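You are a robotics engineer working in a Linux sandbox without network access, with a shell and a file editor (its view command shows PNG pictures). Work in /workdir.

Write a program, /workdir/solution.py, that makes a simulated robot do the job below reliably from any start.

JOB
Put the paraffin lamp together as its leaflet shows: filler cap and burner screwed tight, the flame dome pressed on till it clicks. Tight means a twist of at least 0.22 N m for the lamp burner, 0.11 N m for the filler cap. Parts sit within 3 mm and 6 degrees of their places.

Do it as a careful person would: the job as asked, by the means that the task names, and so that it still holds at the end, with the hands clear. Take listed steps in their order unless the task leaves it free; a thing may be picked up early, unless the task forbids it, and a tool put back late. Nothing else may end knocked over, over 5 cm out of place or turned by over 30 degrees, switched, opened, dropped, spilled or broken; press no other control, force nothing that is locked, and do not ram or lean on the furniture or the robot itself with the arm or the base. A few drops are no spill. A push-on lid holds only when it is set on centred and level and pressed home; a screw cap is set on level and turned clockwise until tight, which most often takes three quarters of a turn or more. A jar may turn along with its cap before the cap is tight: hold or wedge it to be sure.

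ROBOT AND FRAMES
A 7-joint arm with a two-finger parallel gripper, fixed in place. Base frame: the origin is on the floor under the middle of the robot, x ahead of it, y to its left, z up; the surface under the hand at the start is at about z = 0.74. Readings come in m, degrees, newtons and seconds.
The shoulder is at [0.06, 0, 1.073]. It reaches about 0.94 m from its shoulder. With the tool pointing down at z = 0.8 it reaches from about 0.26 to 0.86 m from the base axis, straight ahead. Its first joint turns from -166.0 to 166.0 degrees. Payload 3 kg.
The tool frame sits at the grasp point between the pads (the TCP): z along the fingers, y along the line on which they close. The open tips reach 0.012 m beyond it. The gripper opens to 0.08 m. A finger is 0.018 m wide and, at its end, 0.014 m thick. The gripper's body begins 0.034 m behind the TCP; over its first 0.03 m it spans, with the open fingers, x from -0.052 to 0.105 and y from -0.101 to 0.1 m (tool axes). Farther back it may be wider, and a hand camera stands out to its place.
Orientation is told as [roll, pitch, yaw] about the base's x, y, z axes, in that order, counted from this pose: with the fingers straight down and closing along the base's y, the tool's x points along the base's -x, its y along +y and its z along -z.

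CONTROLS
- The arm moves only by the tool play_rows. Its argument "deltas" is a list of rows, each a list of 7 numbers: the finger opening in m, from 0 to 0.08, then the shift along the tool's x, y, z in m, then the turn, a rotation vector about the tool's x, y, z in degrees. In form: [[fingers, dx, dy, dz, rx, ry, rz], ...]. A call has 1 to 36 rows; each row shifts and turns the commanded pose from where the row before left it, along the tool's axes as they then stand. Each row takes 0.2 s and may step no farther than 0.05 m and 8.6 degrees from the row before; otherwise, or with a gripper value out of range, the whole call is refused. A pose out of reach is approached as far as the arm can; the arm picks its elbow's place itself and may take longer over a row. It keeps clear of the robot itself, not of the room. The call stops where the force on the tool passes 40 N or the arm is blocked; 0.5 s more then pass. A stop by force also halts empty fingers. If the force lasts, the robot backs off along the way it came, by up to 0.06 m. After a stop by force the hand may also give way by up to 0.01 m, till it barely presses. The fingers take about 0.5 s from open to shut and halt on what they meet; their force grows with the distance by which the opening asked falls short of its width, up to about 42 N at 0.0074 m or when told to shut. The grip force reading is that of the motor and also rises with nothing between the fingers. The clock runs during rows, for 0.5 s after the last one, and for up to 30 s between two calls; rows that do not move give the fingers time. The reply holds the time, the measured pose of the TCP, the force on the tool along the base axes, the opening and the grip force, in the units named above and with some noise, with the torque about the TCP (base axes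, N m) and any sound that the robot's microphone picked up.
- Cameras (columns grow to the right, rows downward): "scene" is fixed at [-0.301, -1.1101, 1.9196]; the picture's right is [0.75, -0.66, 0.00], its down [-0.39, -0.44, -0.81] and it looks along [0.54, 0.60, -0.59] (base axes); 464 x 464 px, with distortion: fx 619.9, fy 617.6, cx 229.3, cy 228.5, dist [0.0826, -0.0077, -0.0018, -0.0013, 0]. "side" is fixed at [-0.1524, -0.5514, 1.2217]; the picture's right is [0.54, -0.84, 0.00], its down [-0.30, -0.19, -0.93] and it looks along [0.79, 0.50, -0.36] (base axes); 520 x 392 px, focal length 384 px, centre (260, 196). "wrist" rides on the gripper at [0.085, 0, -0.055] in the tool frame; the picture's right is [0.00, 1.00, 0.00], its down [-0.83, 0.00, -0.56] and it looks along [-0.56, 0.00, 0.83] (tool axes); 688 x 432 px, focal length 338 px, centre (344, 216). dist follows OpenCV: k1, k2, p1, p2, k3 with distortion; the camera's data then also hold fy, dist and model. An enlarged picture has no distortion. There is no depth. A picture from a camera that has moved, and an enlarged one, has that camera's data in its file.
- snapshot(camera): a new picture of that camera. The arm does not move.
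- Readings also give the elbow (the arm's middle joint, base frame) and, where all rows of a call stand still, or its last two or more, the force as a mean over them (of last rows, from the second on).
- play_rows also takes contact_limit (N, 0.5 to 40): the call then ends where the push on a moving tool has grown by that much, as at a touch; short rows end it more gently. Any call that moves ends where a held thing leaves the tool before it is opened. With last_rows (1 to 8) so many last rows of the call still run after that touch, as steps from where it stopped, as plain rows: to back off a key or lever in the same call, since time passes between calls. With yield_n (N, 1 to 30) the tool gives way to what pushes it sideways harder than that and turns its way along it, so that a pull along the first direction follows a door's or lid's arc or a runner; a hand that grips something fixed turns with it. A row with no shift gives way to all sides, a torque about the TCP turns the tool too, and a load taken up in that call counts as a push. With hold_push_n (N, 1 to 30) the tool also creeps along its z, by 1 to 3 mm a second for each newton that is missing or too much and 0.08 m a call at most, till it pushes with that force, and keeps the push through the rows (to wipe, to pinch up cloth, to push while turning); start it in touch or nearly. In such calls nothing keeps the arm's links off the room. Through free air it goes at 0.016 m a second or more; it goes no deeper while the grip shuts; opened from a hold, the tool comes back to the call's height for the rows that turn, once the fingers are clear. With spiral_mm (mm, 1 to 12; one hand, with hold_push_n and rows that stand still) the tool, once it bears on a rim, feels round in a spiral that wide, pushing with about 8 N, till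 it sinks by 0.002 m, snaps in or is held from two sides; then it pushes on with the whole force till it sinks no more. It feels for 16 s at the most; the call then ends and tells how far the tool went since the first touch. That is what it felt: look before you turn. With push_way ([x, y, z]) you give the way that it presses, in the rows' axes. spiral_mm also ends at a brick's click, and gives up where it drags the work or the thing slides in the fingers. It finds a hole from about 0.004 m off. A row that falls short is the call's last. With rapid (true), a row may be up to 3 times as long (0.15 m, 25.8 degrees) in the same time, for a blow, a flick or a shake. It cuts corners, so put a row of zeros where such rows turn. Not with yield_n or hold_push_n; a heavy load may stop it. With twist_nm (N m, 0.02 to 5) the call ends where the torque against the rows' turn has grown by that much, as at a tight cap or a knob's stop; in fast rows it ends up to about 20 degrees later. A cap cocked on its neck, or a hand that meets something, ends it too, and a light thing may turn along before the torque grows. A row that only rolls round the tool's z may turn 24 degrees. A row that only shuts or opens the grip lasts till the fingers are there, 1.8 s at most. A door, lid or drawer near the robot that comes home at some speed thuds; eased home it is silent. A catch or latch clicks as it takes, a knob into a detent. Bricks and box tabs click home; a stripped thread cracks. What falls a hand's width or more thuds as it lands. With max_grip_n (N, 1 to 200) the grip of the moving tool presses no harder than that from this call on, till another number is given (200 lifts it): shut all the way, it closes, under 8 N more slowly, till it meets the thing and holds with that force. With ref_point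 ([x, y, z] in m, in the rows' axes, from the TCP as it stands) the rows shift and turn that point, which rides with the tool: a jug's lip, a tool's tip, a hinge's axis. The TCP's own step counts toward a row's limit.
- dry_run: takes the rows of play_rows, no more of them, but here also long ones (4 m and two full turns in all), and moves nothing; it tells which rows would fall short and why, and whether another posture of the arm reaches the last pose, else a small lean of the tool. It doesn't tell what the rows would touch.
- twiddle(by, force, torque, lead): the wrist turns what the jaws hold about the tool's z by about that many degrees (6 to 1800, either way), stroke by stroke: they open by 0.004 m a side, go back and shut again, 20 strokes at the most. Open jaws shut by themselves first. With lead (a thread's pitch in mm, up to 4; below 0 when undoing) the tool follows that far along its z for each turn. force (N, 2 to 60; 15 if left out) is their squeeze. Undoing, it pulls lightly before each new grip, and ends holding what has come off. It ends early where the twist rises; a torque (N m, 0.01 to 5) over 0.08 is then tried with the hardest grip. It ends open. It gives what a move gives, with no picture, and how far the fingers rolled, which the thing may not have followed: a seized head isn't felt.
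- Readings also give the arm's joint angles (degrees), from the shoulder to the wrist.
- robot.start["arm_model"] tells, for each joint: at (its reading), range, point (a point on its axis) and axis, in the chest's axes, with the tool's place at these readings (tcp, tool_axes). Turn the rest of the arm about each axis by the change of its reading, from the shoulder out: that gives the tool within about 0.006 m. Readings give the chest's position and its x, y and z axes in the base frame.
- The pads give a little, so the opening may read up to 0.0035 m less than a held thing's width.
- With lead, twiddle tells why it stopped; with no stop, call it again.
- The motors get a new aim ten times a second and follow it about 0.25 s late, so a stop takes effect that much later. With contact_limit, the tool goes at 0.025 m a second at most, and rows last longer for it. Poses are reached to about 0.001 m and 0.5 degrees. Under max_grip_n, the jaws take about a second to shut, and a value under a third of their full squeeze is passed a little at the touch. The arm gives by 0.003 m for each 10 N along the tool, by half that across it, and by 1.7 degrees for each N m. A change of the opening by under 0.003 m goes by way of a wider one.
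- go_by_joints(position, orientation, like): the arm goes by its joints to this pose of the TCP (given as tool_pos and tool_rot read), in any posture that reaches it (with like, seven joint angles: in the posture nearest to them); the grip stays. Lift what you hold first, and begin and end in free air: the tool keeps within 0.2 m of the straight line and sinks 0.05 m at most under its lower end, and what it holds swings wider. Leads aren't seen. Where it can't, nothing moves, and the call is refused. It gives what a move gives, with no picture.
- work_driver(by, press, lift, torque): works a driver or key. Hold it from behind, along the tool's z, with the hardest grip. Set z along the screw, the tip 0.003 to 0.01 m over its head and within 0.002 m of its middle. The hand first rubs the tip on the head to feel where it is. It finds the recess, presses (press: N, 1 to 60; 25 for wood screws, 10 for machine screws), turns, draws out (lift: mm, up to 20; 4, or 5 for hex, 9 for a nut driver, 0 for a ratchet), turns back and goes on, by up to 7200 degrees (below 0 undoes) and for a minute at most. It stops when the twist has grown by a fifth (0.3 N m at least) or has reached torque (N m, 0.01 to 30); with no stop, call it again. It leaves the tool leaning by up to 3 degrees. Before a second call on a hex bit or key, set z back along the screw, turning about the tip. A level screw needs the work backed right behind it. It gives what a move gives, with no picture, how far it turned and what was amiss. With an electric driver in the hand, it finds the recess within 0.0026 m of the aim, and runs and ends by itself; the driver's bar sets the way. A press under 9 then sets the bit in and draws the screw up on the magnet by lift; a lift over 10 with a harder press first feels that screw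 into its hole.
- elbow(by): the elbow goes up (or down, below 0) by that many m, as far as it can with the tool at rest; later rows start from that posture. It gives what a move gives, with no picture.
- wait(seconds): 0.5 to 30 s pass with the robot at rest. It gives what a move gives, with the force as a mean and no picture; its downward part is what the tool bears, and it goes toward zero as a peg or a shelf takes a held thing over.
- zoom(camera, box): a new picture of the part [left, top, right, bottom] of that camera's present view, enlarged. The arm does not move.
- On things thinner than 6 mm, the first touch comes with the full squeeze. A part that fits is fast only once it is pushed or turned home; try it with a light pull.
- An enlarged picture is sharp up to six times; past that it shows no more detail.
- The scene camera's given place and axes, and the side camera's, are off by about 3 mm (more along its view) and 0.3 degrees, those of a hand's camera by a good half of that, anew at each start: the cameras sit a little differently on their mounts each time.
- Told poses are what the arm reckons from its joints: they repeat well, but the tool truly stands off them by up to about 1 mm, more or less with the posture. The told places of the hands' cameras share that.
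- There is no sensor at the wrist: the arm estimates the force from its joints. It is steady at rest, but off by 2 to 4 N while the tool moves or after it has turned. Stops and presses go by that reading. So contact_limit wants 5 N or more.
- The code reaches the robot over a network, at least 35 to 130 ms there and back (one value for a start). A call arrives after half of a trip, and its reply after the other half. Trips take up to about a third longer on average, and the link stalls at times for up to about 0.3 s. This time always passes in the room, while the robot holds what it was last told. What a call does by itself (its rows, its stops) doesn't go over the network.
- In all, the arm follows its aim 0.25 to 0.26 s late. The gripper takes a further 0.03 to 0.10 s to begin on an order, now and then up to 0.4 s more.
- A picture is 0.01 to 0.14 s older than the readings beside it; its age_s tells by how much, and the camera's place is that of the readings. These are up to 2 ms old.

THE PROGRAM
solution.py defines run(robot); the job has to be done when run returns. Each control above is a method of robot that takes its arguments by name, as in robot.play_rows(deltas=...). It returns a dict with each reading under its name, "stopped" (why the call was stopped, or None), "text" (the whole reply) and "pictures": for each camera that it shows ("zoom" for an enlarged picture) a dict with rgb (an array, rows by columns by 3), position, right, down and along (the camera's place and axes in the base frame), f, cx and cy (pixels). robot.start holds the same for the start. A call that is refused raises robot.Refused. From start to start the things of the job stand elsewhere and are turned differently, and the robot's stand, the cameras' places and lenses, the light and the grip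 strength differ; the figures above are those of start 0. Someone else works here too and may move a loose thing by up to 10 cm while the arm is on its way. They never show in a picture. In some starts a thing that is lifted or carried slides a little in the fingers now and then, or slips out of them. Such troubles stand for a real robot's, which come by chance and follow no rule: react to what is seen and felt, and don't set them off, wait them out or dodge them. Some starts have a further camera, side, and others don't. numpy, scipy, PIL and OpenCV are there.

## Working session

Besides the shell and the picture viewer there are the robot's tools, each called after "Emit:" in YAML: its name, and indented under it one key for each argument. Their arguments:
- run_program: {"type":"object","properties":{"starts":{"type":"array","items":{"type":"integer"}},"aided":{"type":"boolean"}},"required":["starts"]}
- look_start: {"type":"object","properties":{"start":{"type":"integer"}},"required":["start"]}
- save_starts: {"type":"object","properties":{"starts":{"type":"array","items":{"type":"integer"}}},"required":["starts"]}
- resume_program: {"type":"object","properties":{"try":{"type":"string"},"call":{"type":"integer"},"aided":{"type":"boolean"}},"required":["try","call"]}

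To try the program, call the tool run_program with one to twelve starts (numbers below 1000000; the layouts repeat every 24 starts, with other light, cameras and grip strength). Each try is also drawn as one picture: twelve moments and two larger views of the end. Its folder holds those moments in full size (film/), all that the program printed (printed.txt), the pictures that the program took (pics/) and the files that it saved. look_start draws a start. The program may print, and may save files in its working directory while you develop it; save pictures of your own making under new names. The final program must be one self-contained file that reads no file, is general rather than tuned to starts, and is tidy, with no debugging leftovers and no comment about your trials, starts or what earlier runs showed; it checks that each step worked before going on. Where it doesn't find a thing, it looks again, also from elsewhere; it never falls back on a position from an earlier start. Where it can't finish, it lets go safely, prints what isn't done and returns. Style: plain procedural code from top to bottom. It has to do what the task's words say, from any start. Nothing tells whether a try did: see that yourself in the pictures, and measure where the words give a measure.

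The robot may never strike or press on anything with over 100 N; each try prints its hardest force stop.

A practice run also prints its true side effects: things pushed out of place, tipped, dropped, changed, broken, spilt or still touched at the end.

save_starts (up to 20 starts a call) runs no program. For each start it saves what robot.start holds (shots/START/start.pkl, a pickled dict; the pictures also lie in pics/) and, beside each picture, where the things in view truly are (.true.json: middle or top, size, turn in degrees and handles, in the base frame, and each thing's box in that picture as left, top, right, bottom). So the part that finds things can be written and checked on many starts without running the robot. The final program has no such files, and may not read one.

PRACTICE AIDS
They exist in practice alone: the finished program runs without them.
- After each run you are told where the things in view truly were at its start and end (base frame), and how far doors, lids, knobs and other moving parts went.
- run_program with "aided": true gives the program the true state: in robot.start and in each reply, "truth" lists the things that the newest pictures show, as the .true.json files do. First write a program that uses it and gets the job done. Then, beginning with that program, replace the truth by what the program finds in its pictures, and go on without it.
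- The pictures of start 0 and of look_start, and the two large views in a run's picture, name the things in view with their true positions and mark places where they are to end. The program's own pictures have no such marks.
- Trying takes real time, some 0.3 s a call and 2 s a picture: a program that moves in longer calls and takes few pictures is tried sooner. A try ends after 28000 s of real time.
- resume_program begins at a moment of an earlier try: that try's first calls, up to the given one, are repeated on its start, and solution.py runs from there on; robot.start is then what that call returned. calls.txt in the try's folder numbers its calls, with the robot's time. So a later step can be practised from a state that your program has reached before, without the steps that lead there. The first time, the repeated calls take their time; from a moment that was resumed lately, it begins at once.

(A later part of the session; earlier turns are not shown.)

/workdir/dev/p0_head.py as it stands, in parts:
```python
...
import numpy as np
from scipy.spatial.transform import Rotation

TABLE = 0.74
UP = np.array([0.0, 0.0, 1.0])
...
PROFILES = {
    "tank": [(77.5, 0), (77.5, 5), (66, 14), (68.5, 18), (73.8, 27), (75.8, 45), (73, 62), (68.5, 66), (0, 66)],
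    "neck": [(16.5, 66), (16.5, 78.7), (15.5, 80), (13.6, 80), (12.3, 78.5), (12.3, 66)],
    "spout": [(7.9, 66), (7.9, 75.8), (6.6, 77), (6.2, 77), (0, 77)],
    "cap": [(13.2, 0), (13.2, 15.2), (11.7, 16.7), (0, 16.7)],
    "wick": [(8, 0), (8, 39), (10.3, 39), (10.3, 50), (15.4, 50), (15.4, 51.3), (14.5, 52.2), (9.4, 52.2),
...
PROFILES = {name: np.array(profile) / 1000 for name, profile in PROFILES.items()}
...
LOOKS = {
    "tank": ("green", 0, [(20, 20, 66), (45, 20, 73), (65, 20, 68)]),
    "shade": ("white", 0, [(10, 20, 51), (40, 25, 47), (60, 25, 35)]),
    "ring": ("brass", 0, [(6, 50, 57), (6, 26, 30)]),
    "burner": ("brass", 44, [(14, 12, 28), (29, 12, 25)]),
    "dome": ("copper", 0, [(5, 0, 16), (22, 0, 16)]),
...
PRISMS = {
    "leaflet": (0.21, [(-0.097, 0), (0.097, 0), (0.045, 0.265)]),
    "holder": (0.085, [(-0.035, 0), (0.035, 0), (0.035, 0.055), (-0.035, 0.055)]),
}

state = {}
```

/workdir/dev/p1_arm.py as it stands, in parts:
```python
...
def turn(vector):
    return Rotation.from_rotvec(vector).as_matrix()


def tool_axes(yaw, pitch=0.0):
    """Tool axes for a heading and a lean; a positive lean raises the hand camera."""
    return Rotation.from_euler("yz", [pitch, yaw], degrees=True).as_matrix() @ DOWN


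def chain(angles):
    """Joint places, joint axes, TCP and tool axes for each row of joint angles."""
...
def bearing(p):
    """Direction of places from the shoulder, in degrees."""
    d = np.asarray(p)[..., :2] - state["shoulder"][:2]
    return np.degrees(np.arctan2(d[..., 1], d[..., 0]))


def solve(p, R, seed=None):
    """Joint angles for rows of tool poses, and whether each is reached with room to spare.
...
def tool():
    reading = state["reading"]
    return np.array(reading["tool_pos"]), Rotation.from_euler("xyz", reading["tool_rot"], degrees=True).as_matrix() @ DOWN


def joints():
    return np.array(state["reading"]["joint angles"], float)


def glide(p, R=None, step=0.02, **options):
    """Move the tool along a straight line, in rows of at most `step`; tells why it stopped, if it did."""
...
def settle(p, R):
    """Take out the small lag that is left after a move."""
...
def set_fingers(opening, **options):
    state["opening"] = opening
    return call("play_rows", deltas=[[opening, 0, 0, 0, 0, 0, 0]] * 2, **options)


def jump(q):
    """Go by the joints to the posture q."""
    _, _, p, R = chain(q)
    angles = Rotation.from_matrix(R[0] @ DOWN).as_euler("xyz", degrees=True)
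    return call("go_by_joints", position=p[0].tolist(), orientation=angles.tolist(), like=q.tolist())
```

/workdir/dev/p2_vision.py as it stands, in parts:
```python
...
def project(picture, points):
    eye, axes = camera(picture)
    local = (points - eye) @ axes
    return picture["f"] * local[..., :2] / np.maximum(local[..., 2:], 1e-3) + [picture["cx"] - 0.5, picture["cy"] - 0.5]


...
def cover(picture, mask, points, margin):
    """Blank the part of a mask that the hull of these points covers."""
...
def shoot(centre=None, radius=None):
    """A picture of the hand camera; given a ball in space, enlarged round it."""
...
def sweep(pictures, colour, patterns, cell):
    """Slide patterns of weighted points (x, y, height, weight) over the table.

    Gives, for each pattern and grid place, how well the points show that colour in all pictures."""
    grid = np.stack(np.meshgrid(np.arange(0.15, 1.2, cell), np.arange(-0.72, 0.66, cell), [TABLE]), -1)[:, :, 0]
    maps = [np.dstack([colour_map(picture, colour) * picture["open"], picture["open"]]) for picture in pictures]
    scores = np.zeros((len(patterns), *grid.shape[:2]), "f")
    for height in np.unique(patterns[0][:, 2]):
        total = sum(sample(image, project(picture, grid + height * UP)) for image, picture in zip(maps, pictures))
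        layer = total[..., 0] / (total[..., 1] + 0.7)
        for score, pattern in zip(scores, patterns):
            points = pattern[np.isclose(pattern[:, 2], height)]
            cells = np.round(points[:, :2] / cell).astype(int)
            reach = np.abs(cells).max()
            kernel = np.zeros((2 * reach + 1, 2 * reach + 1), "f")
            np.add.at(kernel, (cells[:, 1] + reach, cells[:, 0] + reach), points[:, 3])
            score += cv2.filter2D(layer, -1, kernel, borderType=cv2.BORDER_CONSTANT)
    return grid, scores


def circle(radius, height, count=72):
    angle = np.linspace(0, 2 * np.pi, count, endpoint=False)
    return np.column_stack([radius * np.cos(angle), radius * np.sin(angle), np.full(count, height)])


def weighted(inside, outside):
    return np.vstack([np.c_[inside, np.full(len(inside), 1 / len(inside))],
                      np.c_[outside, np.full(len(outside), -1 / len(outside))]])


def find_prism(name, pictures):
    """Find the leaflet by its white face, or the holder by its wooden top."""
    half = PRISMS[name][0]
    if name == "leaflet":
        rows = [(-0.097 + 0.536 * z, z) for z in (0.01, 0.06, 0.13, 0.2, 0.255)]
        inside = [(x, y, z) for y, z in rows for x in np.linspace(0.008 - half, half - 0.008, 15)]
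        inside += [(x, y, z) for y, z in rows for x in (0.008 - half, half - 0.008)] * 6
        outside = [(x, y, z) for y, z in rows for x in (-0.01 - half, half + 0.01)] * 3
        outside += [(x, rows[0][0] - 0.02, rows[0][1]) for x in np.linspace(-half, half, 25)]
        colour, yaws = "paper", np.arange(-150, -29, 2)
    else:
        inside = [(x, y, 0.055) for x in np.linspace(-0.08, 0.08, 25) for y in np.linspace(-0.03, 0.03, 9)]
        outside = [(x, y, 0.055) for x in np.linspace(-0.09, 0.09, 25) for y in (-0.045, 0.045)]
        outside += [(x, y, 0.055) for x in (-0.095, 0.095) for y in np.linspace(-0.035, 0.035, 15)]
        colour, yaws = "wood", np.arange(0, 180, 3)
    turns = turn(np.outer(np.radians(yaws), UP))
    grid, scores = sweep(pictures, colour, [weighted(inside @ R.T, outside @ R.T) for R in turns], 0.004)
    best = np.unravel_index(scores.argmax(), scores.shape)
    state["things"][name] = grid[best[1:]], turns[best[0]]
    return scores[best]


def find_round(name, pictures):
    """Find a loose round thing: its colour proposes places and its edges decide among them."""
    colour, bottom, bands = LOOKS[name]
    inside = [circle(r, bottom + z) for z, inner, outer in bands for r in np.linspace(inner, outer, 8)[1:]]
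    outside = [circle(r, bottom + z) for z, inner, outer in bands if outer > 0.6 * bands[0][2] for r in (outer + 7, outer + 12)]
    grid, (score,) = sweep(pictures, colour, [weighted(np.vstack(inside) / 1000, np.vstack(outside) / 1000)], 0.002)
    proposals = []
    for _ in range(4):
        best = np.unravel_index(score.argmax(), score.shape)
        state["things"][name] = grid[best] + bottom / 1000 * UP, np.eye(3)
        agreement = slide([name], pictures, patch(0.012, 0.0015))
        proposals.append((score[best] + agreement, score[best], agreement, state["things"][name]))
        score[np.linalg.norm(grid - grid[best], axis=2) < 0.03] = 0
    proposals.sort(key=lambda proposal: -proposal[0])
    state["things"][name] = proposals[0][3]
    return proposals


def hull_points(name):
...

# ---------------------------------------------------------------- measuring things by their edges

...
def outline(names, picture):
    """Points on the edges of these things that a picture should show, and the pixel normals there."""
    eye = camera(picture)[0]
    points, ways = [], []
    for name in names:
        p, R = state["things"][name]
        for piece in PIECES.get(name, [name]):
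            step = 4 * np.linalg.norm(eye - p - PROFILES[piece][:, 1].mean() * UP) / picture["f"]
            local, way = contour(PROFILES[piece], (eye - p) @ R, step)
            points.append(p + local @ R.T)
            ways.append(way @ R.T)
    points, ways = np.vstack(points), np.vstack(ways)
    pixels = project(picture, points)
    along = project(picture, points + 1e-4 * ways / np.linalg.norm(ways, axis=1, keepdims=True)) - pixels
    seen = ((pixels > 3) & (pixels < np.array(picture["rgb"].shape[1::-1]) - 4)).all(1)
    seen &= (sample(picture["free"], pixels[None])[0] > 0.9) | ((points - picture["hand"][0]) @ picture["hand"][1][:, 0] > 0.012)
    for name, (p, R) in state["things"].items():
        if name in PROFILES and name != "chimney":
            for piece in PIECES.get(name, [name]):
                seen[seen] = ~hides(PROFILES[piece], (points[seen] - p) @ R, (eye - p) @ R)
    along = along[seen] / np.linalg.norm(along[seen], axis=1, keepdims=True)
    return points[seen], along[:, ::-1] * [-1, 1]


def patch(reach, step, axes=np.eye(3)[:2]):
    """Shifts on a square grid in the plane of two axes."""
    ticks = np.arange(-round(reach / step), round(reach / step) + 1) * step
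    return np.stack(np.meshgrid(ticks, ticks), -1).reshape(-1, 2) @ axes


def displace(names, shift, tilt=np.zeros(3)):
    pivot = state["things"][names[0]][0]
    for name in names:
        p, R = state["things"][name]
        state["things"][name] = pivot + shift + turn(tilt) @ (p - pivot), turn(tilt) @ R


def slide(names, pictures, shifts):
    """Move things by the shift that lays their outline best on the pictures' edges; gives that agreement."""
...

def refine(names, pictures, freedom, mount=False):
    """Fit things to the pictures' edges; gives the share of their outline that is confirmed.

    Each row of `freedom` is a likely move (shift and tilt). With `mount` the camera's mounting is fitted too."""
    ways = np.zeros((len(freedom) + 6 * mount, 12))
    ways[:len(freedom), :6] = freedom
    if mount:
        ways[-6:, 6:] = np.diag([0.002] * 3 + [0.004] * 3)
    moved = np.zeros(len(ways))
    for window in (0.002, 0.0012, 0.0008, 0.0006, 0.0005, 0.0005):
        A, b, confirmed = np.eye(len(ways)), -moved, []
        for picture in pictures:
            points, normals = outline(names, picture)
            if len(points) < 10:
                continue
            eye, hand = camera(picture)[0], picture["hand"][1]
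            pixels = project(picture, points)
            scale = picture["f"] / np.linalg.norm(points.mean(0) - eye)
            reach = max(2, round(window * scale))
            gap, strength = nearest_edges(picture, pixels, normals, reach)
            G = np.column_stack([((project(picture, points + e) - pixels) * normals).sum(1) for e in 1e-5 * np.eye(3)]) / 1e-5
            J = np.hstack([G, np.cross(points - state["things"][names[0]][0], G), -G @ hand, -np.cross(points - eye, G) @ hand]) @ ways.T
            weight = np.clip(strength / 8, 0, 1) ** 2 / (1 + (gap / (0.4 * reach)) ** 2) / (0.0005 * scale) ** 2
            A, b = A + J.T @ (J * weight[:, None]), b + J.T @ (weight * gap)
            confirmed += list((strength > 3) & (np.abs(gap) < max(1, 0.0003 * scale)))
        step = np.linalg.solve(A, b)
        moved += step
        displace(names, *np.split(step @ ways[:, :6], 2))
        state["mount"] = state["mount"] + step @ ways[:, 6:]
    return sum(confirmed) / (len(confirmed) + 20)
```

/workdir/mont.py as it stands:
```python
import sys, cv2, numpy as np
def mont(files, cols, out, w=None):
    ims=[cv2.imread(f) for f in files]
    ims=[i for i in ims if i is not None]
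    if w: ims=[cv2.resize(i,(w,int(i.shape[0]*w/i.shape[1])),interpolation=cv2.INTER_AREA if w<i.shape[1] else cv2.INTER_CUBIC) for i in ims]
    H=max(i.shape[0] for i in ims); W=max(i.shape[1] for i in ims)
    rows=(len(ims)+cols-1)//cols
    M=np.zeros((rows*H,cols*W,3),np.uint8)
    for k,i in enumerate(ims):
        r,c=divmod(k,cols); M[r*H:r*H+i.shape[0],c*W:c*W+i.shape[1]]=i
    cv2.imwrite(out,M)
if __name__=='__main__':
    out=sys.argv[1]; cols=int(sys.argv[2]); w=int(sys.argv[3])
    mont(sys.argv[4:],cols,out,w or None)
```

View /workdir/tmp/a.png

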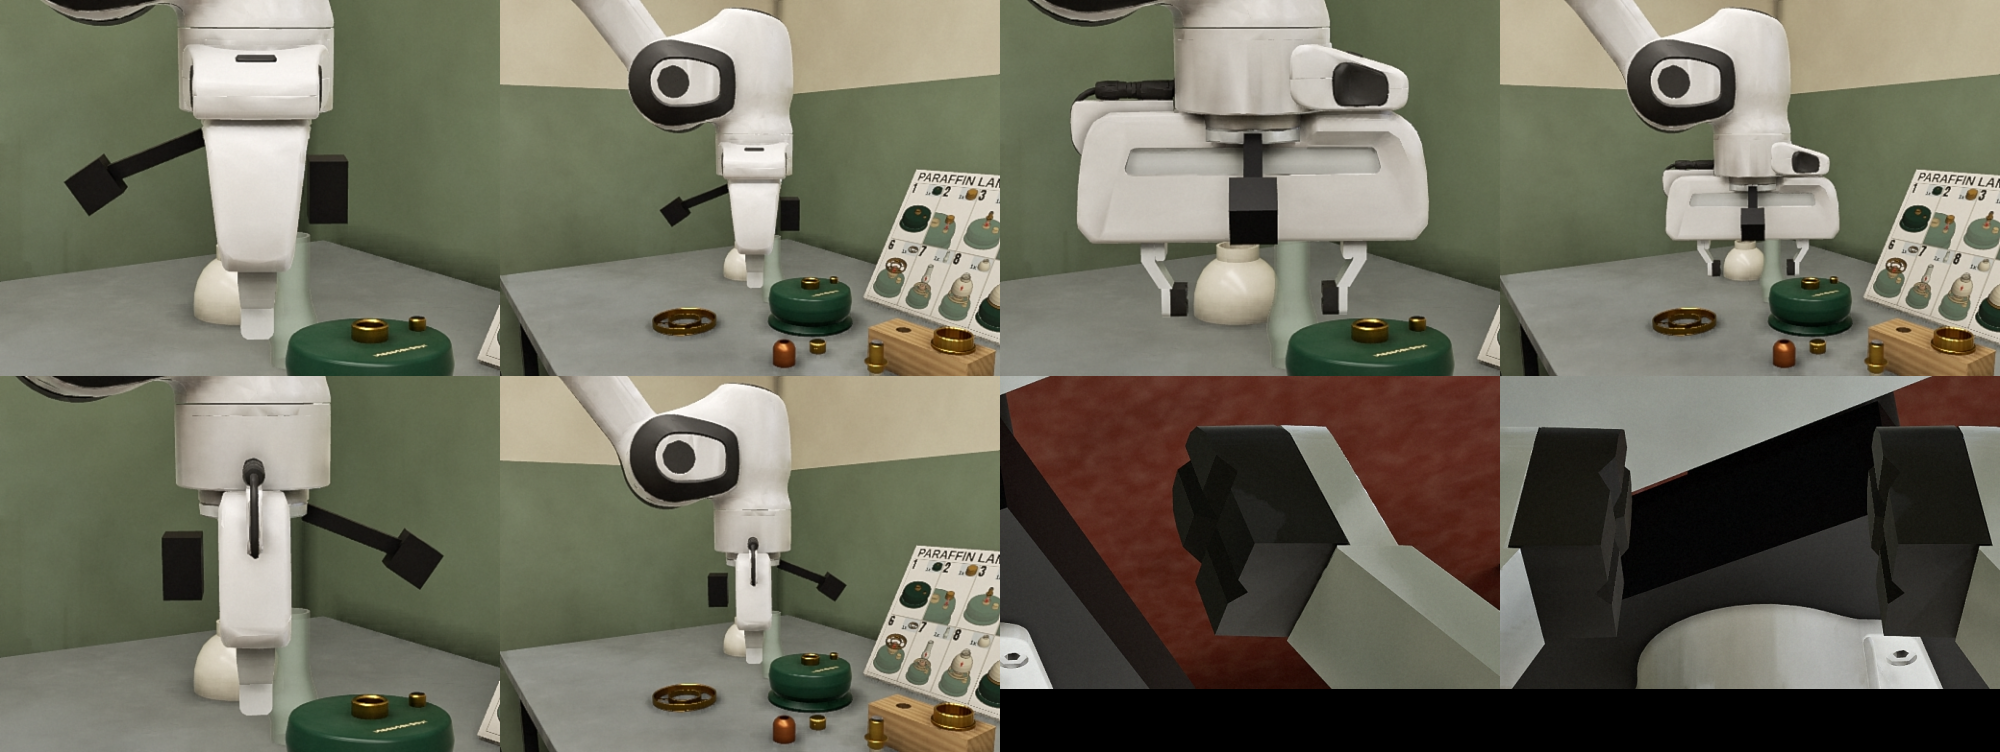

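```bash
cd /workdir; python3 - <<'E'
s=open('dev/p2_vision.py').read()
a=s.index('def find_prism'); b=s.index('# ---------------------------------------------------------------- measuring')
s=s[:a]+'''def find_prism(name, pictures):
    """Find the leaflet by its white face, or the holder by its wooden top round the burner."""
    half = PRISMS[name][0]
    if name == "leaflet":
        rows = [(-0.097 + 0.536 * z, z) for z in (0.01, 0.06, 0.13, 0.2, 0.255)]
        inside = [(x, y, z) for y, z in rows for x in np.linspace(0.008 - half, half - 0.008, 15)]
        inside += [(x, y, z) for y, z in rows for x in (0.008 - half, half - 0.008)] * 6
        outside = [(x, y, z) for y, z in rows for x in (-0.01 - half, half + 0.01)] * 3
        outside += [(x, rows[0][0] - 0.02, rows[0][1]) for x in np.linspace(-half, half, 25)]
        colour, yaws = "paper", np.arange(-170, -9, 2)
    else:
        inside = [(x, y, 0.055) for x in np.linspace(-0.08, 0.08, 33) for y in np.linspace(-0.03, 0.03, 13)
                  if np.hypot(x - 0.04, y) > 0.035]
        outside = [(x, y, 0.055) for x in np.linspace(-0.09, 0.09, 25) for y in (-0.045, 0.045)]
        outside += [(x, y, 0.055) for x in (-0.095, 0.095) for y in np.linspace(-0.035, 0.035, 15)]
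        colour, yaws = "wood", np.arange(0, 360, 3)
    turns = turn(np.outer(np.radians(yaws), UP))
    grid, scores = sweep(pictures, colour, [weighted(inside @ R.T, outside @ R.T) for R in turns], 0.004)
    best = np.unravel_index(scores.argmax(), scores.shape)
    state["things"][name] = grid[best[1:]], turns[best[0]]
    note("prism", name, grid[best[1:]], yaws[best[0]], scores[best])  # DEV
    return scores[best] > 0.25


def find_round(names, pictures):
    """Find a round thing, with what is mounted on it: its colour proposes places and its edges decide."""
    colour, bottom, bands = LOOKS[names[0]]
    inside = [circle(r, bottom + z) for z, inner, outer in bands for r in np.linspace(inner, outer, 8)[1:]]
    outside = [circle(r, bottom + z) for z, _, outer in bands if outer > 0.6 * bands[0][2] for r in (outer + 7, outer + 12)]
    grid, (score,) = sweep(pictures, colour, [weighted(np.vstack(inside) / 1000, np.vstack(outside) / 1000)], 0.002)
    state["things"].setdefault(names[0], (np.zeros(3), np.eye(3)))
    proposals = []
    for _ in range(4):
        best = np.unravel_index(score.argmax(), score.shape)
        displace(names, grid[best] + bottom / 1000 * UP - place(names[0]))
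        proposals.append((slide(names, pictures, patch(0.012, 0.0015)), score[best], place(names[0])))
        score[np.linalg.norm(grid - grid[best], axis=2) < 0.03] = 0
    edges, colours, at = max(proposals, key=lambda proposal: proposal[0] + proposal[1])
    displace(names, at - place(names[0]))
    note("found", names[0], edges, colours, off(names[0]))  # DEV
    return edges > 0.22 and edges + colours > 0.65


def place(name):
    return state["things"][name][0]


def surface(name, step=0.006):
    """Points all over a thing, where it stands."""
    if name in PRISMS:
        half, section = PRISMS[name]
        border = [point for a, b in zip(section, section[1:] + section[:1]) for point in line(a, b, step)]
        points = np.array([(x, y, z) for x in line(-half, half, step) for y, z in border])
    else:
        profile = PROFILES[name]
        border = [point for a, b in zip(profile, profile[1:]) for point in line(a, b, step)]
        points = np.vstack([circle(r, z, int(6.3 * r / step) + 1) for r, z in border])
    p, R = state["things"][name]
    return p + points @ R.T


def line(a, b, step):
    return np.linspace(a, b, int(np.linalg.norm(np.subtract(a, b)) / step) + 2)


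'''+s[b:]
s=s.replace('''np.arange(-0.72, 0.66, cell), [TABLE])''','''np.arange(-0.72, 0.66, cell), [state["table"]])''')
s=s.replace('''    pivot = state["things"][names[0]][0]
''','''    pivot = place(names[0])
''').replace('''points - state["things"][names[0]][0], G''','''points - place(names[0]), G''')
open('dev/p2_vision.py','w').write(s)
s=open('dev/p0_head.py').read()
s=s.replace("from scipy.spatial.transform","from scipy.spatial import cKDTree\nfrom scipy.spatial.transform")
s=s.replace('''state = {}
''','''# The parts in the leaflet's order, in mm. tips: the fingertips' height over the part's bottom; width: where it is
# gripped; over: the height that it has to pass over; rest, home: its bottom's height when set on and when fast.
STEPS = {
    "cap": dict(tips=4.5, width=26.4, over=80, rest=73.6, home=67.7, guide=["spout"], twist=0.11),
    "wick": dict(tips=55.5, width=18.8, over=80, rest=29.7, home=29.7, guide=["neck"]),
    "burner": dict(tips=18, width=52.3, over=109, rest=77.3, home=71, guide=["neck", "wick"], twist=0.22),
    "dome": dict(tips=17, width=34.6, over=109, rest=87, home=87, guide=["burner"]),
    "ring": dict(tips=3.5, width=59.1, over=122, rest=87, home=87, guide=["burner"]),
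    "chimney": dict(tips=113, width=35.8, over=122, rest=87, home=87, guide=["burner", "dome"]),
    "shade": dict(tips=68.5, width=50.4, over=222, rest=89, home=89, guide=["burner", "ring", "chimney"]),
}

# Boxes round the hand's body and its camera: x from, x to, half width, z from, z to (tool frame, m).
HAND = [(-0.022, 0.022, 0.102, -0.07, -0.035), (-0.031, 0.031, 0.104, -0.14, -0.07),
        (-0.053, -0.03, 0.035, -0.08, -0.04), (0.03, 0.112, 0.015, -0.1, -0.044)]

# Views over the table: distance from the shoulder, height, bearing, heading against the bearing, lean.
SURVEY = [(0.38, 1.15, 25, 0, -5), (0.38, 1.15, -8, 0, -5), (0.38, 1.15, -40, 0, -5), (0.48, 1.16, -35, 0, 25),
          (0.48, 1.16, 15, 0, 25), (0.62, 1.13, 20, 180, 40), (0.62, 1.13, -8, 180, 40), (0.62, 1.13, -35, 180, 40)]

state = {}


class Trouble(Exception):
    """A step did not work out."""
''')
open('dev/p0_head.py','w').write(s)
E
cat > dev/p3_plan.py <<'E'


# ---------------------------------------------------------------- keeping clear

def box_faces(x0, x1, y0, y1, z0, z1):
    points = np.stack(np.meshgrid(line(x0, x1, 0.012), line(y0, y1, 0.012), line(z0, z1, 0.012)), -1).reshape(-1, 3)
    return points[((points == [x0, y0, z0]) | (points == [x1, y1, z1])).any(1)]


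def clearance(angles, ignore=()):
    """For each posture, the least gap between the arm, with what it holds, and the things on the table."""
    w = state["opening"] / 2 if not state["held"] else state["reading"]["width"] / 2
    finger = np.vstack([box_faces(-0.009, 0.009, w, w + 0.015, -0.01, 0.012), box_faces(-0.01, 0.01, w, w + 0.03, -0.035, -0.015)])
    hand = [finger, finger * [1, -1, 1]] + [box_faces(x0, x1, -y, y, z0, z1) for x0, x1, y, z0, z1 in HAND]
    if state["held"]:
        p, R = tool()
        hand.append((surface(state["held"], 0.012) - p) @ R)
    places, axes, p, R = chain(angles)
    hand = p[:, None] + np.vstack(hand) @ R.transpose(0, 2, 1)
    wrist, back = places[:, 5], -R[:, :, 2]
    arm = [p + along * back for along in (0.15, 0.18, 0.21, 0.24)] + [wrist + side * axes[:, 5] for side in (-0.07, 0, 0.07)]
    arm = np.stack(arm + list(np.linspace(wrist, places[:, 3], 10)) + list(np.linspace(places[:, 3], places[:, 1], 6)), 1)
    things = [name for name in state["things"] if name != state["held"]]
    near = [surface(name) for name in things if name not in ignore]
    gaps = np.minimum(arm[..., 2].min(1) - 0.065 - state["table"], 0.06)
    if near:
        tree = cKDTree(np.vstack(near))
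        gaps = np.minimum(gaps, tree.query(hand, distance_upper_bound=0.06)[0].min(1))
        gaps = np.minimum(gaps, tree.query(arm, distance_upper_bound=0.13)[0].min(1) - 0.065)
        # What lies behind and beside the things, such as a wall, is unknown and counts as solid.
        limit = np.max([place(name)[:2] for name in things], axis=0) + [0.16, 0.16]
        gaps = np.minimum(gaps, np.minimum((limit - hand[..., :2]).min((1, 2)), (limit - 0.065 - arm[..., :2]).min((1, 2))))
    return gaps


def travel(goal):
    """Go to a posture by the joints, over raised and drawn-in postures where the direct way is not clear."""
    ends = np.array([joints(), goal])
    _, _, p, R = chain(ends)
    inward = (state["shoulder"] - p) * [1, 1, 0]
    stops = []
    for q, at, axes, way in zip(ends, p, R, inward):
        shifts = [up * UP + share * way for up in (0.06, 0.15, 0.27) for share in (0, 0.15, 0.35)]
        raised, ok = solve(at + shifts, [axes] * len(shifts), q)
        stops.append([q, *raised[ok]])
    routes = [np.array([ends[0], a, b, ends[1]]) for a in stops[0] for b in stops[1]]
    routes.sort(key=lambda route: np.abs(np.diff(route, axis=0) * [1, 1, 1, 1, 0.5, 0.5, 0.1]).sum())
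    wanted = min(0.035, 0.9 * clearance(ends).min())
    best, most = None, -1
    for route in routes:
        path = np.vstack([line(a, b, 5) for a, b in zip(route, route[1:])])
        sunk = chain(path)[2][:, 2].min() < p[:, 2].min() - 0.02
        gap = 0 if sunk else clearance(path).min()
        if gap > most:
            best, most = route, gap
        if gap >= wanted:
            break
    note("travel", most, wanted, [int(np.abs(a - b).max()) for a, b in zip(best, best[1:])])  # DEV
    if most < min(0.008, wanted):
        raise Trouble("there is no clear way for the arm")
    for a, b in zip(best, best[1:]):
        for q in line(a, b, 100)[1:] if np.abs(a - b).max() > 0.01 else []:
            if jump(q)["stopped"]:
                raise Trouble("the arm was stopped on its way")
            follow_hand()


def follow_hand():
    """Keep the held part with the tool, and notice if it has gone."""
    name = state["held"]
    if name:
        p, R = tool()
        state["things"][name] = p + R @ state["grip"][0], R @ state["grip"][1]
        if abs(state["reading"]["width"] - STEPS[name]["width"] / 1000) > 0.005:
            state["held"] = None
            raise Trouble(f"the {name} has slipped out of the fingers")


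def approaches(points, axes, rise, ignore):
    """Rate tool poses that are entered from above; gives their merit and the postures at the top."""
    high, ok = solve(points + rise * UP, axes)
    low, reached = solve(points, axes, high)
    ok &= reached & (np.abs(high - low).max(1) < 40)
    merit = np.full(len(points), -np.inf)
    if ok.any():
        gaps = np.min([clearance(q[ok], ignore) for q in np.linspace(low, high, 4)], axis=0)
        limits = state["model"]["range"].T
        room = np.min([np.minimum(q - limits[0], limits[1] - q).min(1) for q in (low[ok], high[ok])], axis=0)
        merit[ok] = np.where(gaps > 0.007, np.minimum(gaps / 0.03, 1) + 0.5 * np.minimum(room / 25, 1), -np.inf)
    return merit - np.abs(high - joints()).sum(1) / 4000, high
E
cat > dev/p4_job.py <<'E'


# ---------------------------------------------------------------- looking

LEVEL = 0.005 * np.eye(6)[:2]


def survey():
    """Look over the table and find all that is on it, from further places if something is missing."""
    if not state["held"]:
        set_fingers(0.004)
    pictures = []
    for swing in (0, 14, -14):
        for distance, height, angle, heading, lean in SURVEY:
            at = state["shoulder"] * [1, 1, 0] + turn(np.radians(angle + swing) * UP) @ [distance, 0, height]
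            (q,), (ok,) = solve(at, tool_axes(angle + swing + heading, lean))
            if ok and clearance(q)[0] > 0.03:
                travel(q)
                pictures.append(shoot())
                pictures[-1]["open"] = pictures[-1]["free"].copy()
                if state["held"]:
                    cover(pictures[-1], pictures[-1]["open"], surface(state["held"]), 4)
        missing = find_all([dict(picture, open=picture["open"].copy()) for picture in pictures])
        if not missing:
            return pictures
    raise Trouble("not found: " + ", ".join(missing))


def find_all(pictures):
    missing = []
    for name in [*PRISMS, *LOOKS]:
        if name == state["held"] or name in state["lamp"][1:]:
            continue
        if name in PRISMS:
            found = find_prism(name, pictures)
        else:
            found = find_round(state["lamp"] if name == "tank" else [name], pictures)
        if not found:
            missing.append(name)
            if name != "tank":
                del state["things"][name]
        elif name not in ("holder", "chimney"):
            for picture in pictures:
                cover(picture, picture["open"], surface(name), 1)
    return missing


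def measure(names, group=None, freedom=LEVEL, reach=0.008):
    """Fit things in an enlarged picture, and move their group along; tells whether they are there."""
    points = np.vstack([surface(name) for name in names])
    low, high = points.min(0), points.max(0)
    picture = shoot((low + high) / 2, (high - low).max() / 2 + reach + 0.004)
    before, was = dict(state["things"]), place(names[0])
    agreement = slide(names, [picture], patch(reach, 0.0005))
    share = refine(names, [picture], freedom)
    note("measure", names, agreement, share, (place(names[0]) - was) * 1000, off(names[0]), picture=picture, names=names)  # DEV
    if share < 0.4:
        state["things"] = before
        return False
    others = [name for name in group or [] if name not in names]
    if others:
        displace(others, (place(names[0]) - was) * [1, 1, 0])
    return True


def view_from_above(point, height, lean, heading):
    """Bring the hand over a point, so that its camera looks at it, as nearly from that heading as there is room."""
    yaws = heading + np.arange(-180, 180, 15)
    axes = np.array([tool_axes(yaw, lean) for yaw in yaws])
    points = point - axes @ [0.047 - 0.67 * height, 0, height]
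    merit, postures = approaches(points, axes, 0, ())
    best = np.argmax(merit - np.abs(yaws - heading) / 60)
    if np.isinf(merit[best]):
        return False
    travel(postures[best])
    return True


def calibrate(overview):
    """Find the hand camera's mounting error, and the tank's place with it, from views of the neck all round."""
    pictures = []
    for height, lean, heading in ((0.07, 0, 0), (0.11, 0, 90), (0.07, 0, 180), (0.11, 0, 270), (0.07, 30, 150), (0.1, 25, 210)):
        neck = place("tank") + 0.08 * UP
        if view_from_above(neck, height, lean, bearing(neck) + heading):
            pictures.append(shoot(neck, 0.03))
    state["things"]["neck"] = state["things"]["tank"]
    seen = []
    for picture in pictures:
        state["things"]["neck"] = state["things"]["tank"]
        if slide(["neck"], [picture], patch(0.01, 0.0005)) > 0.4:
            seen.append((picture, place("neck")))
    note("cal", [((p - place("tank")) * 1000).round(1)[:2] for _, p in seen])  # DEV
    if len(seen) < 3:
        raise Trouble("the tank is not where it was seen")
    state["things"]["neck"] = np.mean([at for _, at in seen], axis=0), np.eye(3)
    for windows in (3, 1):
        share = refine(["neck"], [picture for picture, _ in seen], 0.003 * np.eye(6)[:3], mount=True, wide=windows)
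    note("cal", share, state["mount"][:3] * 1000, np.degrees(state["mount"][3:]), place("neck"))  # DEV
    if share < 0.5:
        raise Trouble("the views of the tank do not agree")
    state["things"]["tank"], state["table"] = state["things"]["neck"], place("neck")[2]
    state["lamp"] = ["tank", "neck"]
    for name in STEPS:
        displace([name], (state["table"] + LOOKS[name][1] / 1000 - place(name)[2]) * UP)
        slide([name], overview, patch(0.008, 0.001))
        note("after cal", name, off(name))  # DEV


def find_spout():
    """Find the filler spout on the tank's top."""
    top = place("tank") + 0.07 * UP
    for heading in (180, 90, 270, 0):
        if view_from_above(top, 0.13, 0, bearing(top) + heading) or view_from_above(top, 0.13, 25, bearing(top) + heading):
            if not measure(["neck"], state["lamp"]):
                raise Trouble("the tank is not where it was seen")
            state["things"]["spout"] = place("tank") + [0.055, 0, 0], np.eye(3)
            agreement = slide(["spout"], [shoot(top, 0.07)], circle(0.055, 0, 720) - [0.055, 0, 0])
            note("spout", agreement)  # DEV
            if agreement > 0.3:
                state["lamp"] = ["tank", "neck", "spout"]
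                return
    raise Trouble("the filler spout was not found")


# ---------------------------------------------------------------- handling the parts

def seat(name, level):
    """Where the part's bottom lies on the lamp."""
    return place("spout" if name == "cap" else "neck") + STEPS[name][level] / 1000 * UP


def grip_points(name, bottom, axes):
    """Where the TCP stands when the fingers, with these axes, hold the part."""
    height = STEPS[name]["tips"] / 1000 - 0.012 * axes[..., 2:, 2] + 0.009 * np.abs(axes[..., 2:, 0])
    return bottom + height * UP - (0.003 * axes[..., 2] * [1, 1, 0] if name == "shade" else 0)


def plan_grip(name, bottom, lean, rise, ignore):
    axes = np.array([tool_axes(yaw, lean) for yaw in range(0, 360, 10)])
    merit, postures = approaches(grip_points(name, bottom, axes), axes, rise, ignore)
    best = merit.argmax()
    return merit[best], axes[best], postures[best]


def lift_over(name):
    return (STEPS[name]["over"] - STEPS[name]["rest"]) / 1000 + (0.015 if name in ("chimney", "shade") else 0.05)


def lower(goal, limit=7):
    """Go straight down to a place, or until the hand bears on something; gives the height that is left."""
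    for _ in range(4):
        if not glide(goal, step=0.002, contact_limit=limit):
            break
        at = tool()[0]
        if at[2] - goal[2] < 0.005 or call("wait", seconds=0.5)["force"][2] > 3:
            break
    note("lower", (tool()[0] - goal) * 1000, state["reading"]["force"], state["reading"].get("heard"))  # DEV
    return tool()[0][2] - goal[2]


def pick(name):
    """Take a loose part, with a lean of the hand that also suits its place on the lamp."""
    step = STEPS[name]
    set_fingers(step["width"] / 1000 + (0.009 if name == "ring" else 0.018))
    ignore = [name, "holder"] if name == "burner" else [name]
    rise = PROFILES[name][:, 1].max() - step["tips"] / 1000 + 0.045
    options = []
    for lean in (62, 70) if name == "shade" else (0, 15, 25, 35, -15):
        merit, R, posture = plan_grip(name, place(name), lean, rise, ignore)
        there = plan_grip(name, seat(name, "rest"), lean, lift_over(name), state["lamp"] + [name])[0]
        options.append((min(merit, there) - abs(lean) / 120, lean, R, posture))
        if min(merit, there) > 1.25:
            break
    merit, state["lean"], R, posture = max(options, key=lambda option: option[0])
    note("pick", name, [(round(o[0], 2), o[1]) for o in options], posture)  # DEV
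    if np.isinf(merit):
        raise Trouble(f"the hand can't get at the {name}")
    travel(posture)
    for _ in range(2):
        planned = grip_points(name, place(name), R)
        settle(planned + rise * UP, R)
        if not measure([name]):
            raise Trouble(f"the {name} is not where it was seen")
        p = grip_points(name, place(name), R)
        if np.linalg.norm(p - planned) < 0.004:
            break
    glide(p + (rise - 0.04) * UP, R)
    settle(p + (rise - 0.04) * UP, R)
    if lower(p) > 0.002:
        raise Trouble(f"the fingers met something on their way to the {name}")
    settle(p, R)
    width = set_fingers(0.0)["width"]
    note("grip", name, width, state["reading"]["finger_force"], (tool()[0] - p) * 1000)  # DEV
    if abs(width - step["width"] / 1000) > 0.004:
        raise Trouble(f"the fingers missed the {name}")
    p, R = tool()
    state["held"], state["grip"] = name, ((place(name) - p) @ R * [1, 0, 1], R.T)
    check_grip(keep=False)  # DEV
    glide(p + (0.05 if name == "burner" else 0.04) * UP, step=0.01)
    follow_hand()


def check_grip(keep=True):
    """Measure how the held part lies in the fingers."""
    follow_hand()
    name = state["held"]
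    p, R = tool()
    points = surface(name)
    picture = shoot(points.mean(0), np.ptp(points, axis=0).max() / 2 + 0.008)
    agreement = slide([name], [picture], patch(0.008, 0.0005, R.T[::2]))
    arm = place(name) - p
    freedom = [[*size * axis, 0, 0, 0] for size, axis in zip((0.002, 0.0003, 0.002), R.T)]
    freedom += [[*np.cross(size * axis, arm), *size * axis] for size, axis in zip((0.005, 0.04), R.T)]
    share = refine([name], [picture], np.array(freedom))
    at, axes = state["things"][name]
    grip = (at - p) @ R, R.T @ axes
    note("inhand", name, agreement, share, (grip[0] - state["grip"][0]) * 1000, np.degrees(Rotation.from_matrix(grip[1] @ state["grip"][1].T).as_rotvec()), picture=picture, names=[name])  # DEV
    follow_hand()


def set_on(name):
    """Carry the held part to the lamp, lower it onto its place and let go."""
    step = STEPS[name]
    rise = lift_over(name)
    merit, R, posture = plan_grip(name, seat(name, "rest"), state["lean"], rise, state["lamp"])
    if np.isinf(merit):
        raise Trouble(f"the hand can't get at the {name}'s place")
    travel(posture)
    settle(seat(name, "rest") + rise * UP - R @ state["grip"][0], R)
    check_grip()
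    if not measure(step["guide"], state["lamp"]):
        raise Trouble("the lamp is not where it was seen")
    p = seat(name, "rest") - R @ state["grip"][0]
    entry = p + ((step["over"] - step["rest"]) / 1000 + 0.003) * UP
    glide(entry, R)
    settle(entry, R)
    if entry[2] - p[2] > 0.02:
        lower(p + 0.018 * UP)
        settle(tool()[0] * UP + p * [1, 1, 0], R)
    left = lower(p - 0.003 * UP, 20 if name == "dome" else 7) - 0.003
    follow_hand()
    note("set", name, left * 1000, off(name))  # DEV
    if left > 0.002:
        raise Trouble(f"the {name} does not go down to its place")
    glide(tool()[0] + 0.001 * UP)
    state["held"] = None
    state["things"][name] = seat(name, "rest"), np.eye(3)
    state["lamp"].append(name)
    set_fingers(step["width"] / 1000 + (0.009 if name in ("cap", "ring") else 0.014))
    glide(p + (0.075 if name == "shade" else 0.05) * UP, step=0.01)
    measure([name], freedom=np.diag([0.002, 0.002, 0.003, 0.03, 0.03, 0])[:5], reach=0.003)
    note("placed", name, (place(name) - seat(name, "rest")) * 1000, np.degrees(state["things"][name][1][:2, 2]))  # DEV


def screw(name):
    """Turn the cap or the burner down, stroke by stroke, until it is tight."""
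    step = STEPS[name]
    opening = state["opening"]
    _, R, posture = plan_grip(name, seat(name, "rest"), 0, 0.04, state["lamp"])
    p = grip_points(name, seat(name, "rest"), R)
    rolls = np.arange(-195, 106, 5)
    postures = np.tile(solve(p - 0.006 * UP, R, posture)[0], (len(rolls), 1))
    postures[:, 6] = rolls
    free = clearance(postures, state["lamp"]) > 0.012
    runs = [run for run in np.split(rolls, np.flatnonzero(np.diff(free)) + 1) if free[rolls == run[0]]]
    first, last = max(runs, key=len)[[0, -1]]
    stroke = min(last - first, 220)
    R = R @ turn(np.radians((first + last - stroke) / 2 - posture[6]) * UP)
    posture[6] = (first + last - stroke) / 2
    note("screw", name, first, last)  # DEV
    travel(posture)
    settle(p + 0.04 * UP, R)
    glide(p + 0.015 * UP, R)
    settle(p + 0.015 * UP, R)
    lower(p)
    turned = 0
    while turned < 1400:
        settle(p - min(turned, 1080) / 180000 * UP, R)
        set_fingers(0.0)
        start = joints()[6]
        rows = int(np.ceil(stroke / 10))
        reply = call("play_rows", deltas=[[0, 0, 0, 0, 0, 0, stroke / rows]] * rows, hold_push_n=8, twist_nm=1.7 * step["twist"])
        turned += joints()[6] - start
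        note("stroke", turned, (tool()[0] - p) * 1000, reply["force"], reply["wrist_torque"], reply["stopped"], reply.get("heard"))  # DEV
        glide(tool()[0] + 0.002 * UP)
        set_fingers(opening)
        if reply["stopped"] and turned > 900:
            break
        call("play_rows", deltas=[[opening, 0, 0, 0, 0, 0, (start - joints()[6]) / 10]] * 10)
    glide(p + 0.05 * UP, step=0.01)
    state["things"][name] = seat(name, "home"), np.eye(3)
    measure([name], freedom=np.diag([0.0003, 0.0003, 0.003, 0, 0, 0])[:3], reach=0.001)
    note("screwed", name, (place(name) - seat(name, "home")) * 1000)  # DEV


def run(robot):
    start = robot.start
    model = {key: np.array(value, float) for key, value in start["arm_model"].items()}
    chest = np.array(start["chest position"])
    state.update(robot=robot, reading=start, model=model, chest=chest, shoulder=chest + model["point"][0], opening=0.08,
                 table=TABLE, mount=np.zeros(6), things={}, lamp=["tank"], held=None)
    state["first view"] = start["pictures"]["wrist"], tool()
    begin()  # DEV
    calibrate(survey())
    find_spout()
    for name in STEPS:
        pick(name)
        set_on(name)
        if "twist" in STEPS[name]:
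            screw(name)
E
python3 - <<'E'
s=open('/workdir/dev/p2_vision.py').read()
s=s.replace("def refine(names, pictures, freedom, mount=False):","def refine(names, pictures, freedom, mount=False, wide=1):")
s=s.replace("for window in (0.002, 0.0012, 0.0008, 0.0006, 0.0005, 0.0005):","for window in wide * np.array([0.0015, 0.001, 0.0008, 0.0006, 0.0005, 0.0005]):")
s=s.replace('''PIECES.get(name, [name]):
            step''','''PIECES.get(name, [name]):
            step''')
open('/workdir/dev/p2_vision.py','w').write(s)
E
cat > dev/dev_only.py <<'E'


import pickle, time
TRUTH = {}
LONG = {'tank': 'lamp tank', 'neck': 'lamp tank', 'shade': 'lamp shade', 'ring': 'shade ring', 'burner': 'lamp burner', 'dome': 'flame dome', 'wick': 'wick tube', 'cap': 'filler cap', 'chimney': 'lamp chimney', 'leaflet': 'lamp leaflet', 'holder': 'wooden wick holder'}
LOG = open('log.txt', 'w')
COUNT = [0, 0]
_call = call
def call(name, **a):
    r = _call(name, **a)
    COUNT[0] += 1
    for t in r.get('truth') or []: TRUTH[t['name']] = t
    if r.get('heard'): note('HEARD', r['heard'], name)
    return r
def begin():
    for t in state['robot'].start.get('truth') or []: TRUTH[t['name']] = t
def off(name):
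    t = TRUTH.get(LONG.get(name))
    return '' if t is None else 'err%s' % ((place(name)[:2] - t['centre'][:2]) * 1000).round(1)
def fmt(x):
    if isinstance(x, (float, np.floating)): return '%.3g' % x
    if isinstance(x, np.ndarray): return '[' + ' '.join('%.3g' % v if abs(v) < 100 else '%.0f' % v for v in np.round(x.astype(float).ravel(), 3 if np.abs(x).max() < 1.3 else 1)) + ']'
    if isinstance(x, (list, tuple)): return '(' + ' '.join(fmt(v) for v in x) + ')'
    return str(x)
def note(*a, picture=None, names=None):
    tag = ''
    if picture is not None:
        COUNT[1] += 1
        tag = ' fit%02d' % COUNT[1]
        im = picture['rgb'][:, :, ::-1].copy()
        pts = outline(names, picture)[0]
        if len(pts):
            for u in project(picture, pts): cv2.circle(im, (int(u[0] * 8), int(u[1] * 8)), 6, (255, 0, 255), -1, cv2.LINE_AA, 3)
        cv2.putText(im, tag + ' ' + a[0] + ' ' + ','.join(names), (5, 20), 0, .6, (255, 255, 255), 1)
        cv2.imwrite('fit%02d.jpg' % COUNT[1], im)
        pickle.dump(({k: v for k, v in picture.items() if k not in ('smooth', 'grain', 'tones', 'free', 'open')}, state['reading']['width'], dict(state['things']), state['mount'], a[0], names, state.get('grip'), dict(TRUTH)), open('fit%02d.pkl' % COUNT[1], 'wb'))
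    LOG.write('%d t%.0f ' % (COUNT[0], state['reading'].get('clock', 0)) + ' '.join(fmt(x) for x in a) + tag + '\n'); LOG.flush()
E
cat > dev/build.sh <<'E'
#!/bin/bash
# build.sh dev|final
cd /workdir/dev
if [ "$1" = final ]; then cat p0_head.py p1_arm.py p2_vision.py p3_plan.py p4_job.py | grep -v '# DEV$' > ../solution.py
else cat p0_head.py p1_arm.py p2_vision.py p3_plan.py p4_job.py dev_only.py $2 > ../solution.py; fi
python3 -c "import ast;ast.parse(open('/workdir/solution.py').read())" && wc -l ../solution.py
E
chmod +x dev/build.sh; dev/build.sh dev
```

```text
957 ../solution.py
```

Emit:
run_program:
  starts: [5]
  aided: true

```text
start 5: the program crashed; ended at 94 s after 51 calls; force stops 0; side effects: none; picture: runs/012_start5/film.png
truly, at the start (base frame, m): lamp tank middle [0.673, 0.029, 0.78], turned 1.0 degrees; wick tube middle [0.57, -0.257, 0.78], turned 51.0 degrees; shade ring middle [0.472, 0.142, 0.746], turned 143.0 degrees; lamp chimney middle [0.686, 0.182, 0.807], turned 99.0 degrees; lamp shade middle [0.739, 0.387, 0.782], turned -171.0 degrees; filler cap middle [0.6, -0.091, 0.749], turned -82.0 degrees; lamp burner middle [0.687, -0.285, 0.799], turned -84.0 degrees; flame dome middle [0.53, -0.1, 0.757], turned 71.0 degrees
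truly, at the end (base frame, m): lamp tank middle [0.673, 0.029, 0.78], turned 1.0 degrees; wick tube middle [0.57, -0.257, 0.78], turned 51.0 degrees; shade ring middle [0.472, 0.142, 0.746], turned 143.0 degrees; lamp chimney middle [0.686, 0.182, 0.807], turned 99.0 degrees; lamp shade middle [0.739, 0.387, 0.782], turned -171.0 degrees; filler cap middle [0.598, -0.164, 0.749], turned -76.0 degrees; lamp burner middle [0.687, -0.285, 0.799], turned -84.0 degrees; flame dome middle [0.53, -0.1, 0.757], turned 71.0 degrees; wooden wick holder middle [0.682, -0.245, 0.768], turned -84.0 degrees; lamp leaflet middle [0.953, -0.129, 0.873], turned -87.0 degrees
Traceback (most recent call last):
  File "solution.py", line 917, in run
    pick(name)
    ~~~~^^^^^^
  File "solution.py", line 793, in pick
    raise Trouble(f"the {name} is not where it was seen")
<run_path>.Trouble: the cap is not where it was seen
```

```bash
cd /workdir; cat runs/012_start5/log.txt; ls runs/012_start5; python3 mont.py tmp/a.png 2 688 runs/012_start5/fit*.jpg
```

```text
1 t1 travel 0.06 0.035 (0 23 0)
3 t3 travel 0.06 0.035 (0 32 0)
5 t5 travel 0.06 0.035 (0 32 0)
7 t6 travel 0.06 0.035 (0 42 0)
9 t9 travel 0.06 0.035 (0 50 0)
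11 t11 travel 0.06 0.035 (0 179 0)
15 t18 travel 0.06 0.035 (0 26 0)
17 t20 travel 0.06 0.035 (0 29 0)
19 t22 prism leaflet [0.954 -0.128 0.74] -86 0.582
19 t22 prism holder [0.678 -0.244 0.74] 276 0.668
19 t22 found tank 0.722 0.332 err[ 1.  -0.5]
19 t22 found shade 0.786 0.397 err[ 0.5 -1. ]
19 t22 found ring 0.748 0.638 err[ 3.5 -0.5]
19 t22 found burner 0.648 0.644 err[0.5 1. ]
19 t22 found dome 0.681 0.756 err[2. 0.]
19 t22 found wick 0.583 0.596 err[2. 1.]
19 t22 found cap 0.687 0.808 err[ 0.5 -1. ]
19 t22 found chimney 0.486 0.367 err[ 0.5 -1.5]
19 t22 travel 0.0592 0.035 (0 179 0)
22 t41 travel 0.0591 0.035 (0 91 0)
24 t45 travel 0.0592 0.035 (0 87 0)
26 t49 travel 0.0589 0.035 (0 271 0)
30 t59 travel 0.0339 0.0305 (0 181 0)
33 t66 travel 0.0347 0.0312 (14 97 0)
37 t72 cal ([0 0] [0 1] [-1 1] [-1 0] [-1 0.5] [-1 0.5])
37 t72 cal 0.94 [-0 -0 1.4] [-0.091 -0.071 -0.068] [0.673 0.029 0.739]
37 t72 after cal cap err[1.5 0. ]
37 t72 after cal wick err[2. 1.]
37 t72 after cal burner err[0.5 1. ]
37 t72 after cal dome err[2. 0.]
37 t72 after cal ring err[ 3.5 -0.5]
37 t72 after cal chimney err[ 1.5 -0.5]
37 t72 after cal shade err[0.5 0. ]
37 t72 travel 0.06 0.035 (0 62 18)
41 t79 measure (neck) 0.815 0.904 [0.163 0.061 0] err[ 0.6 -0.1] fit01
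42 t79 spout 0.543
43 t81 pick cap ((0.76 0) (-inf 15) (-inf 25) (-inf 35) (-inf -15)) [-9.6 25.5 -0 127 -0 27.5 -79.6]
43 t81 travel 0.0359 0.0323 (0 99 7)
51 t94 measure (cap) 0.0295 0 [7.9 8.4 0] err[11.4 81.4] fit02
calls.txt
film
film.png
fit01.jpg
fit01.pkl
fit02.jpg
fit02.pkl
log.txt
pics
printed.txt
solution.py
```

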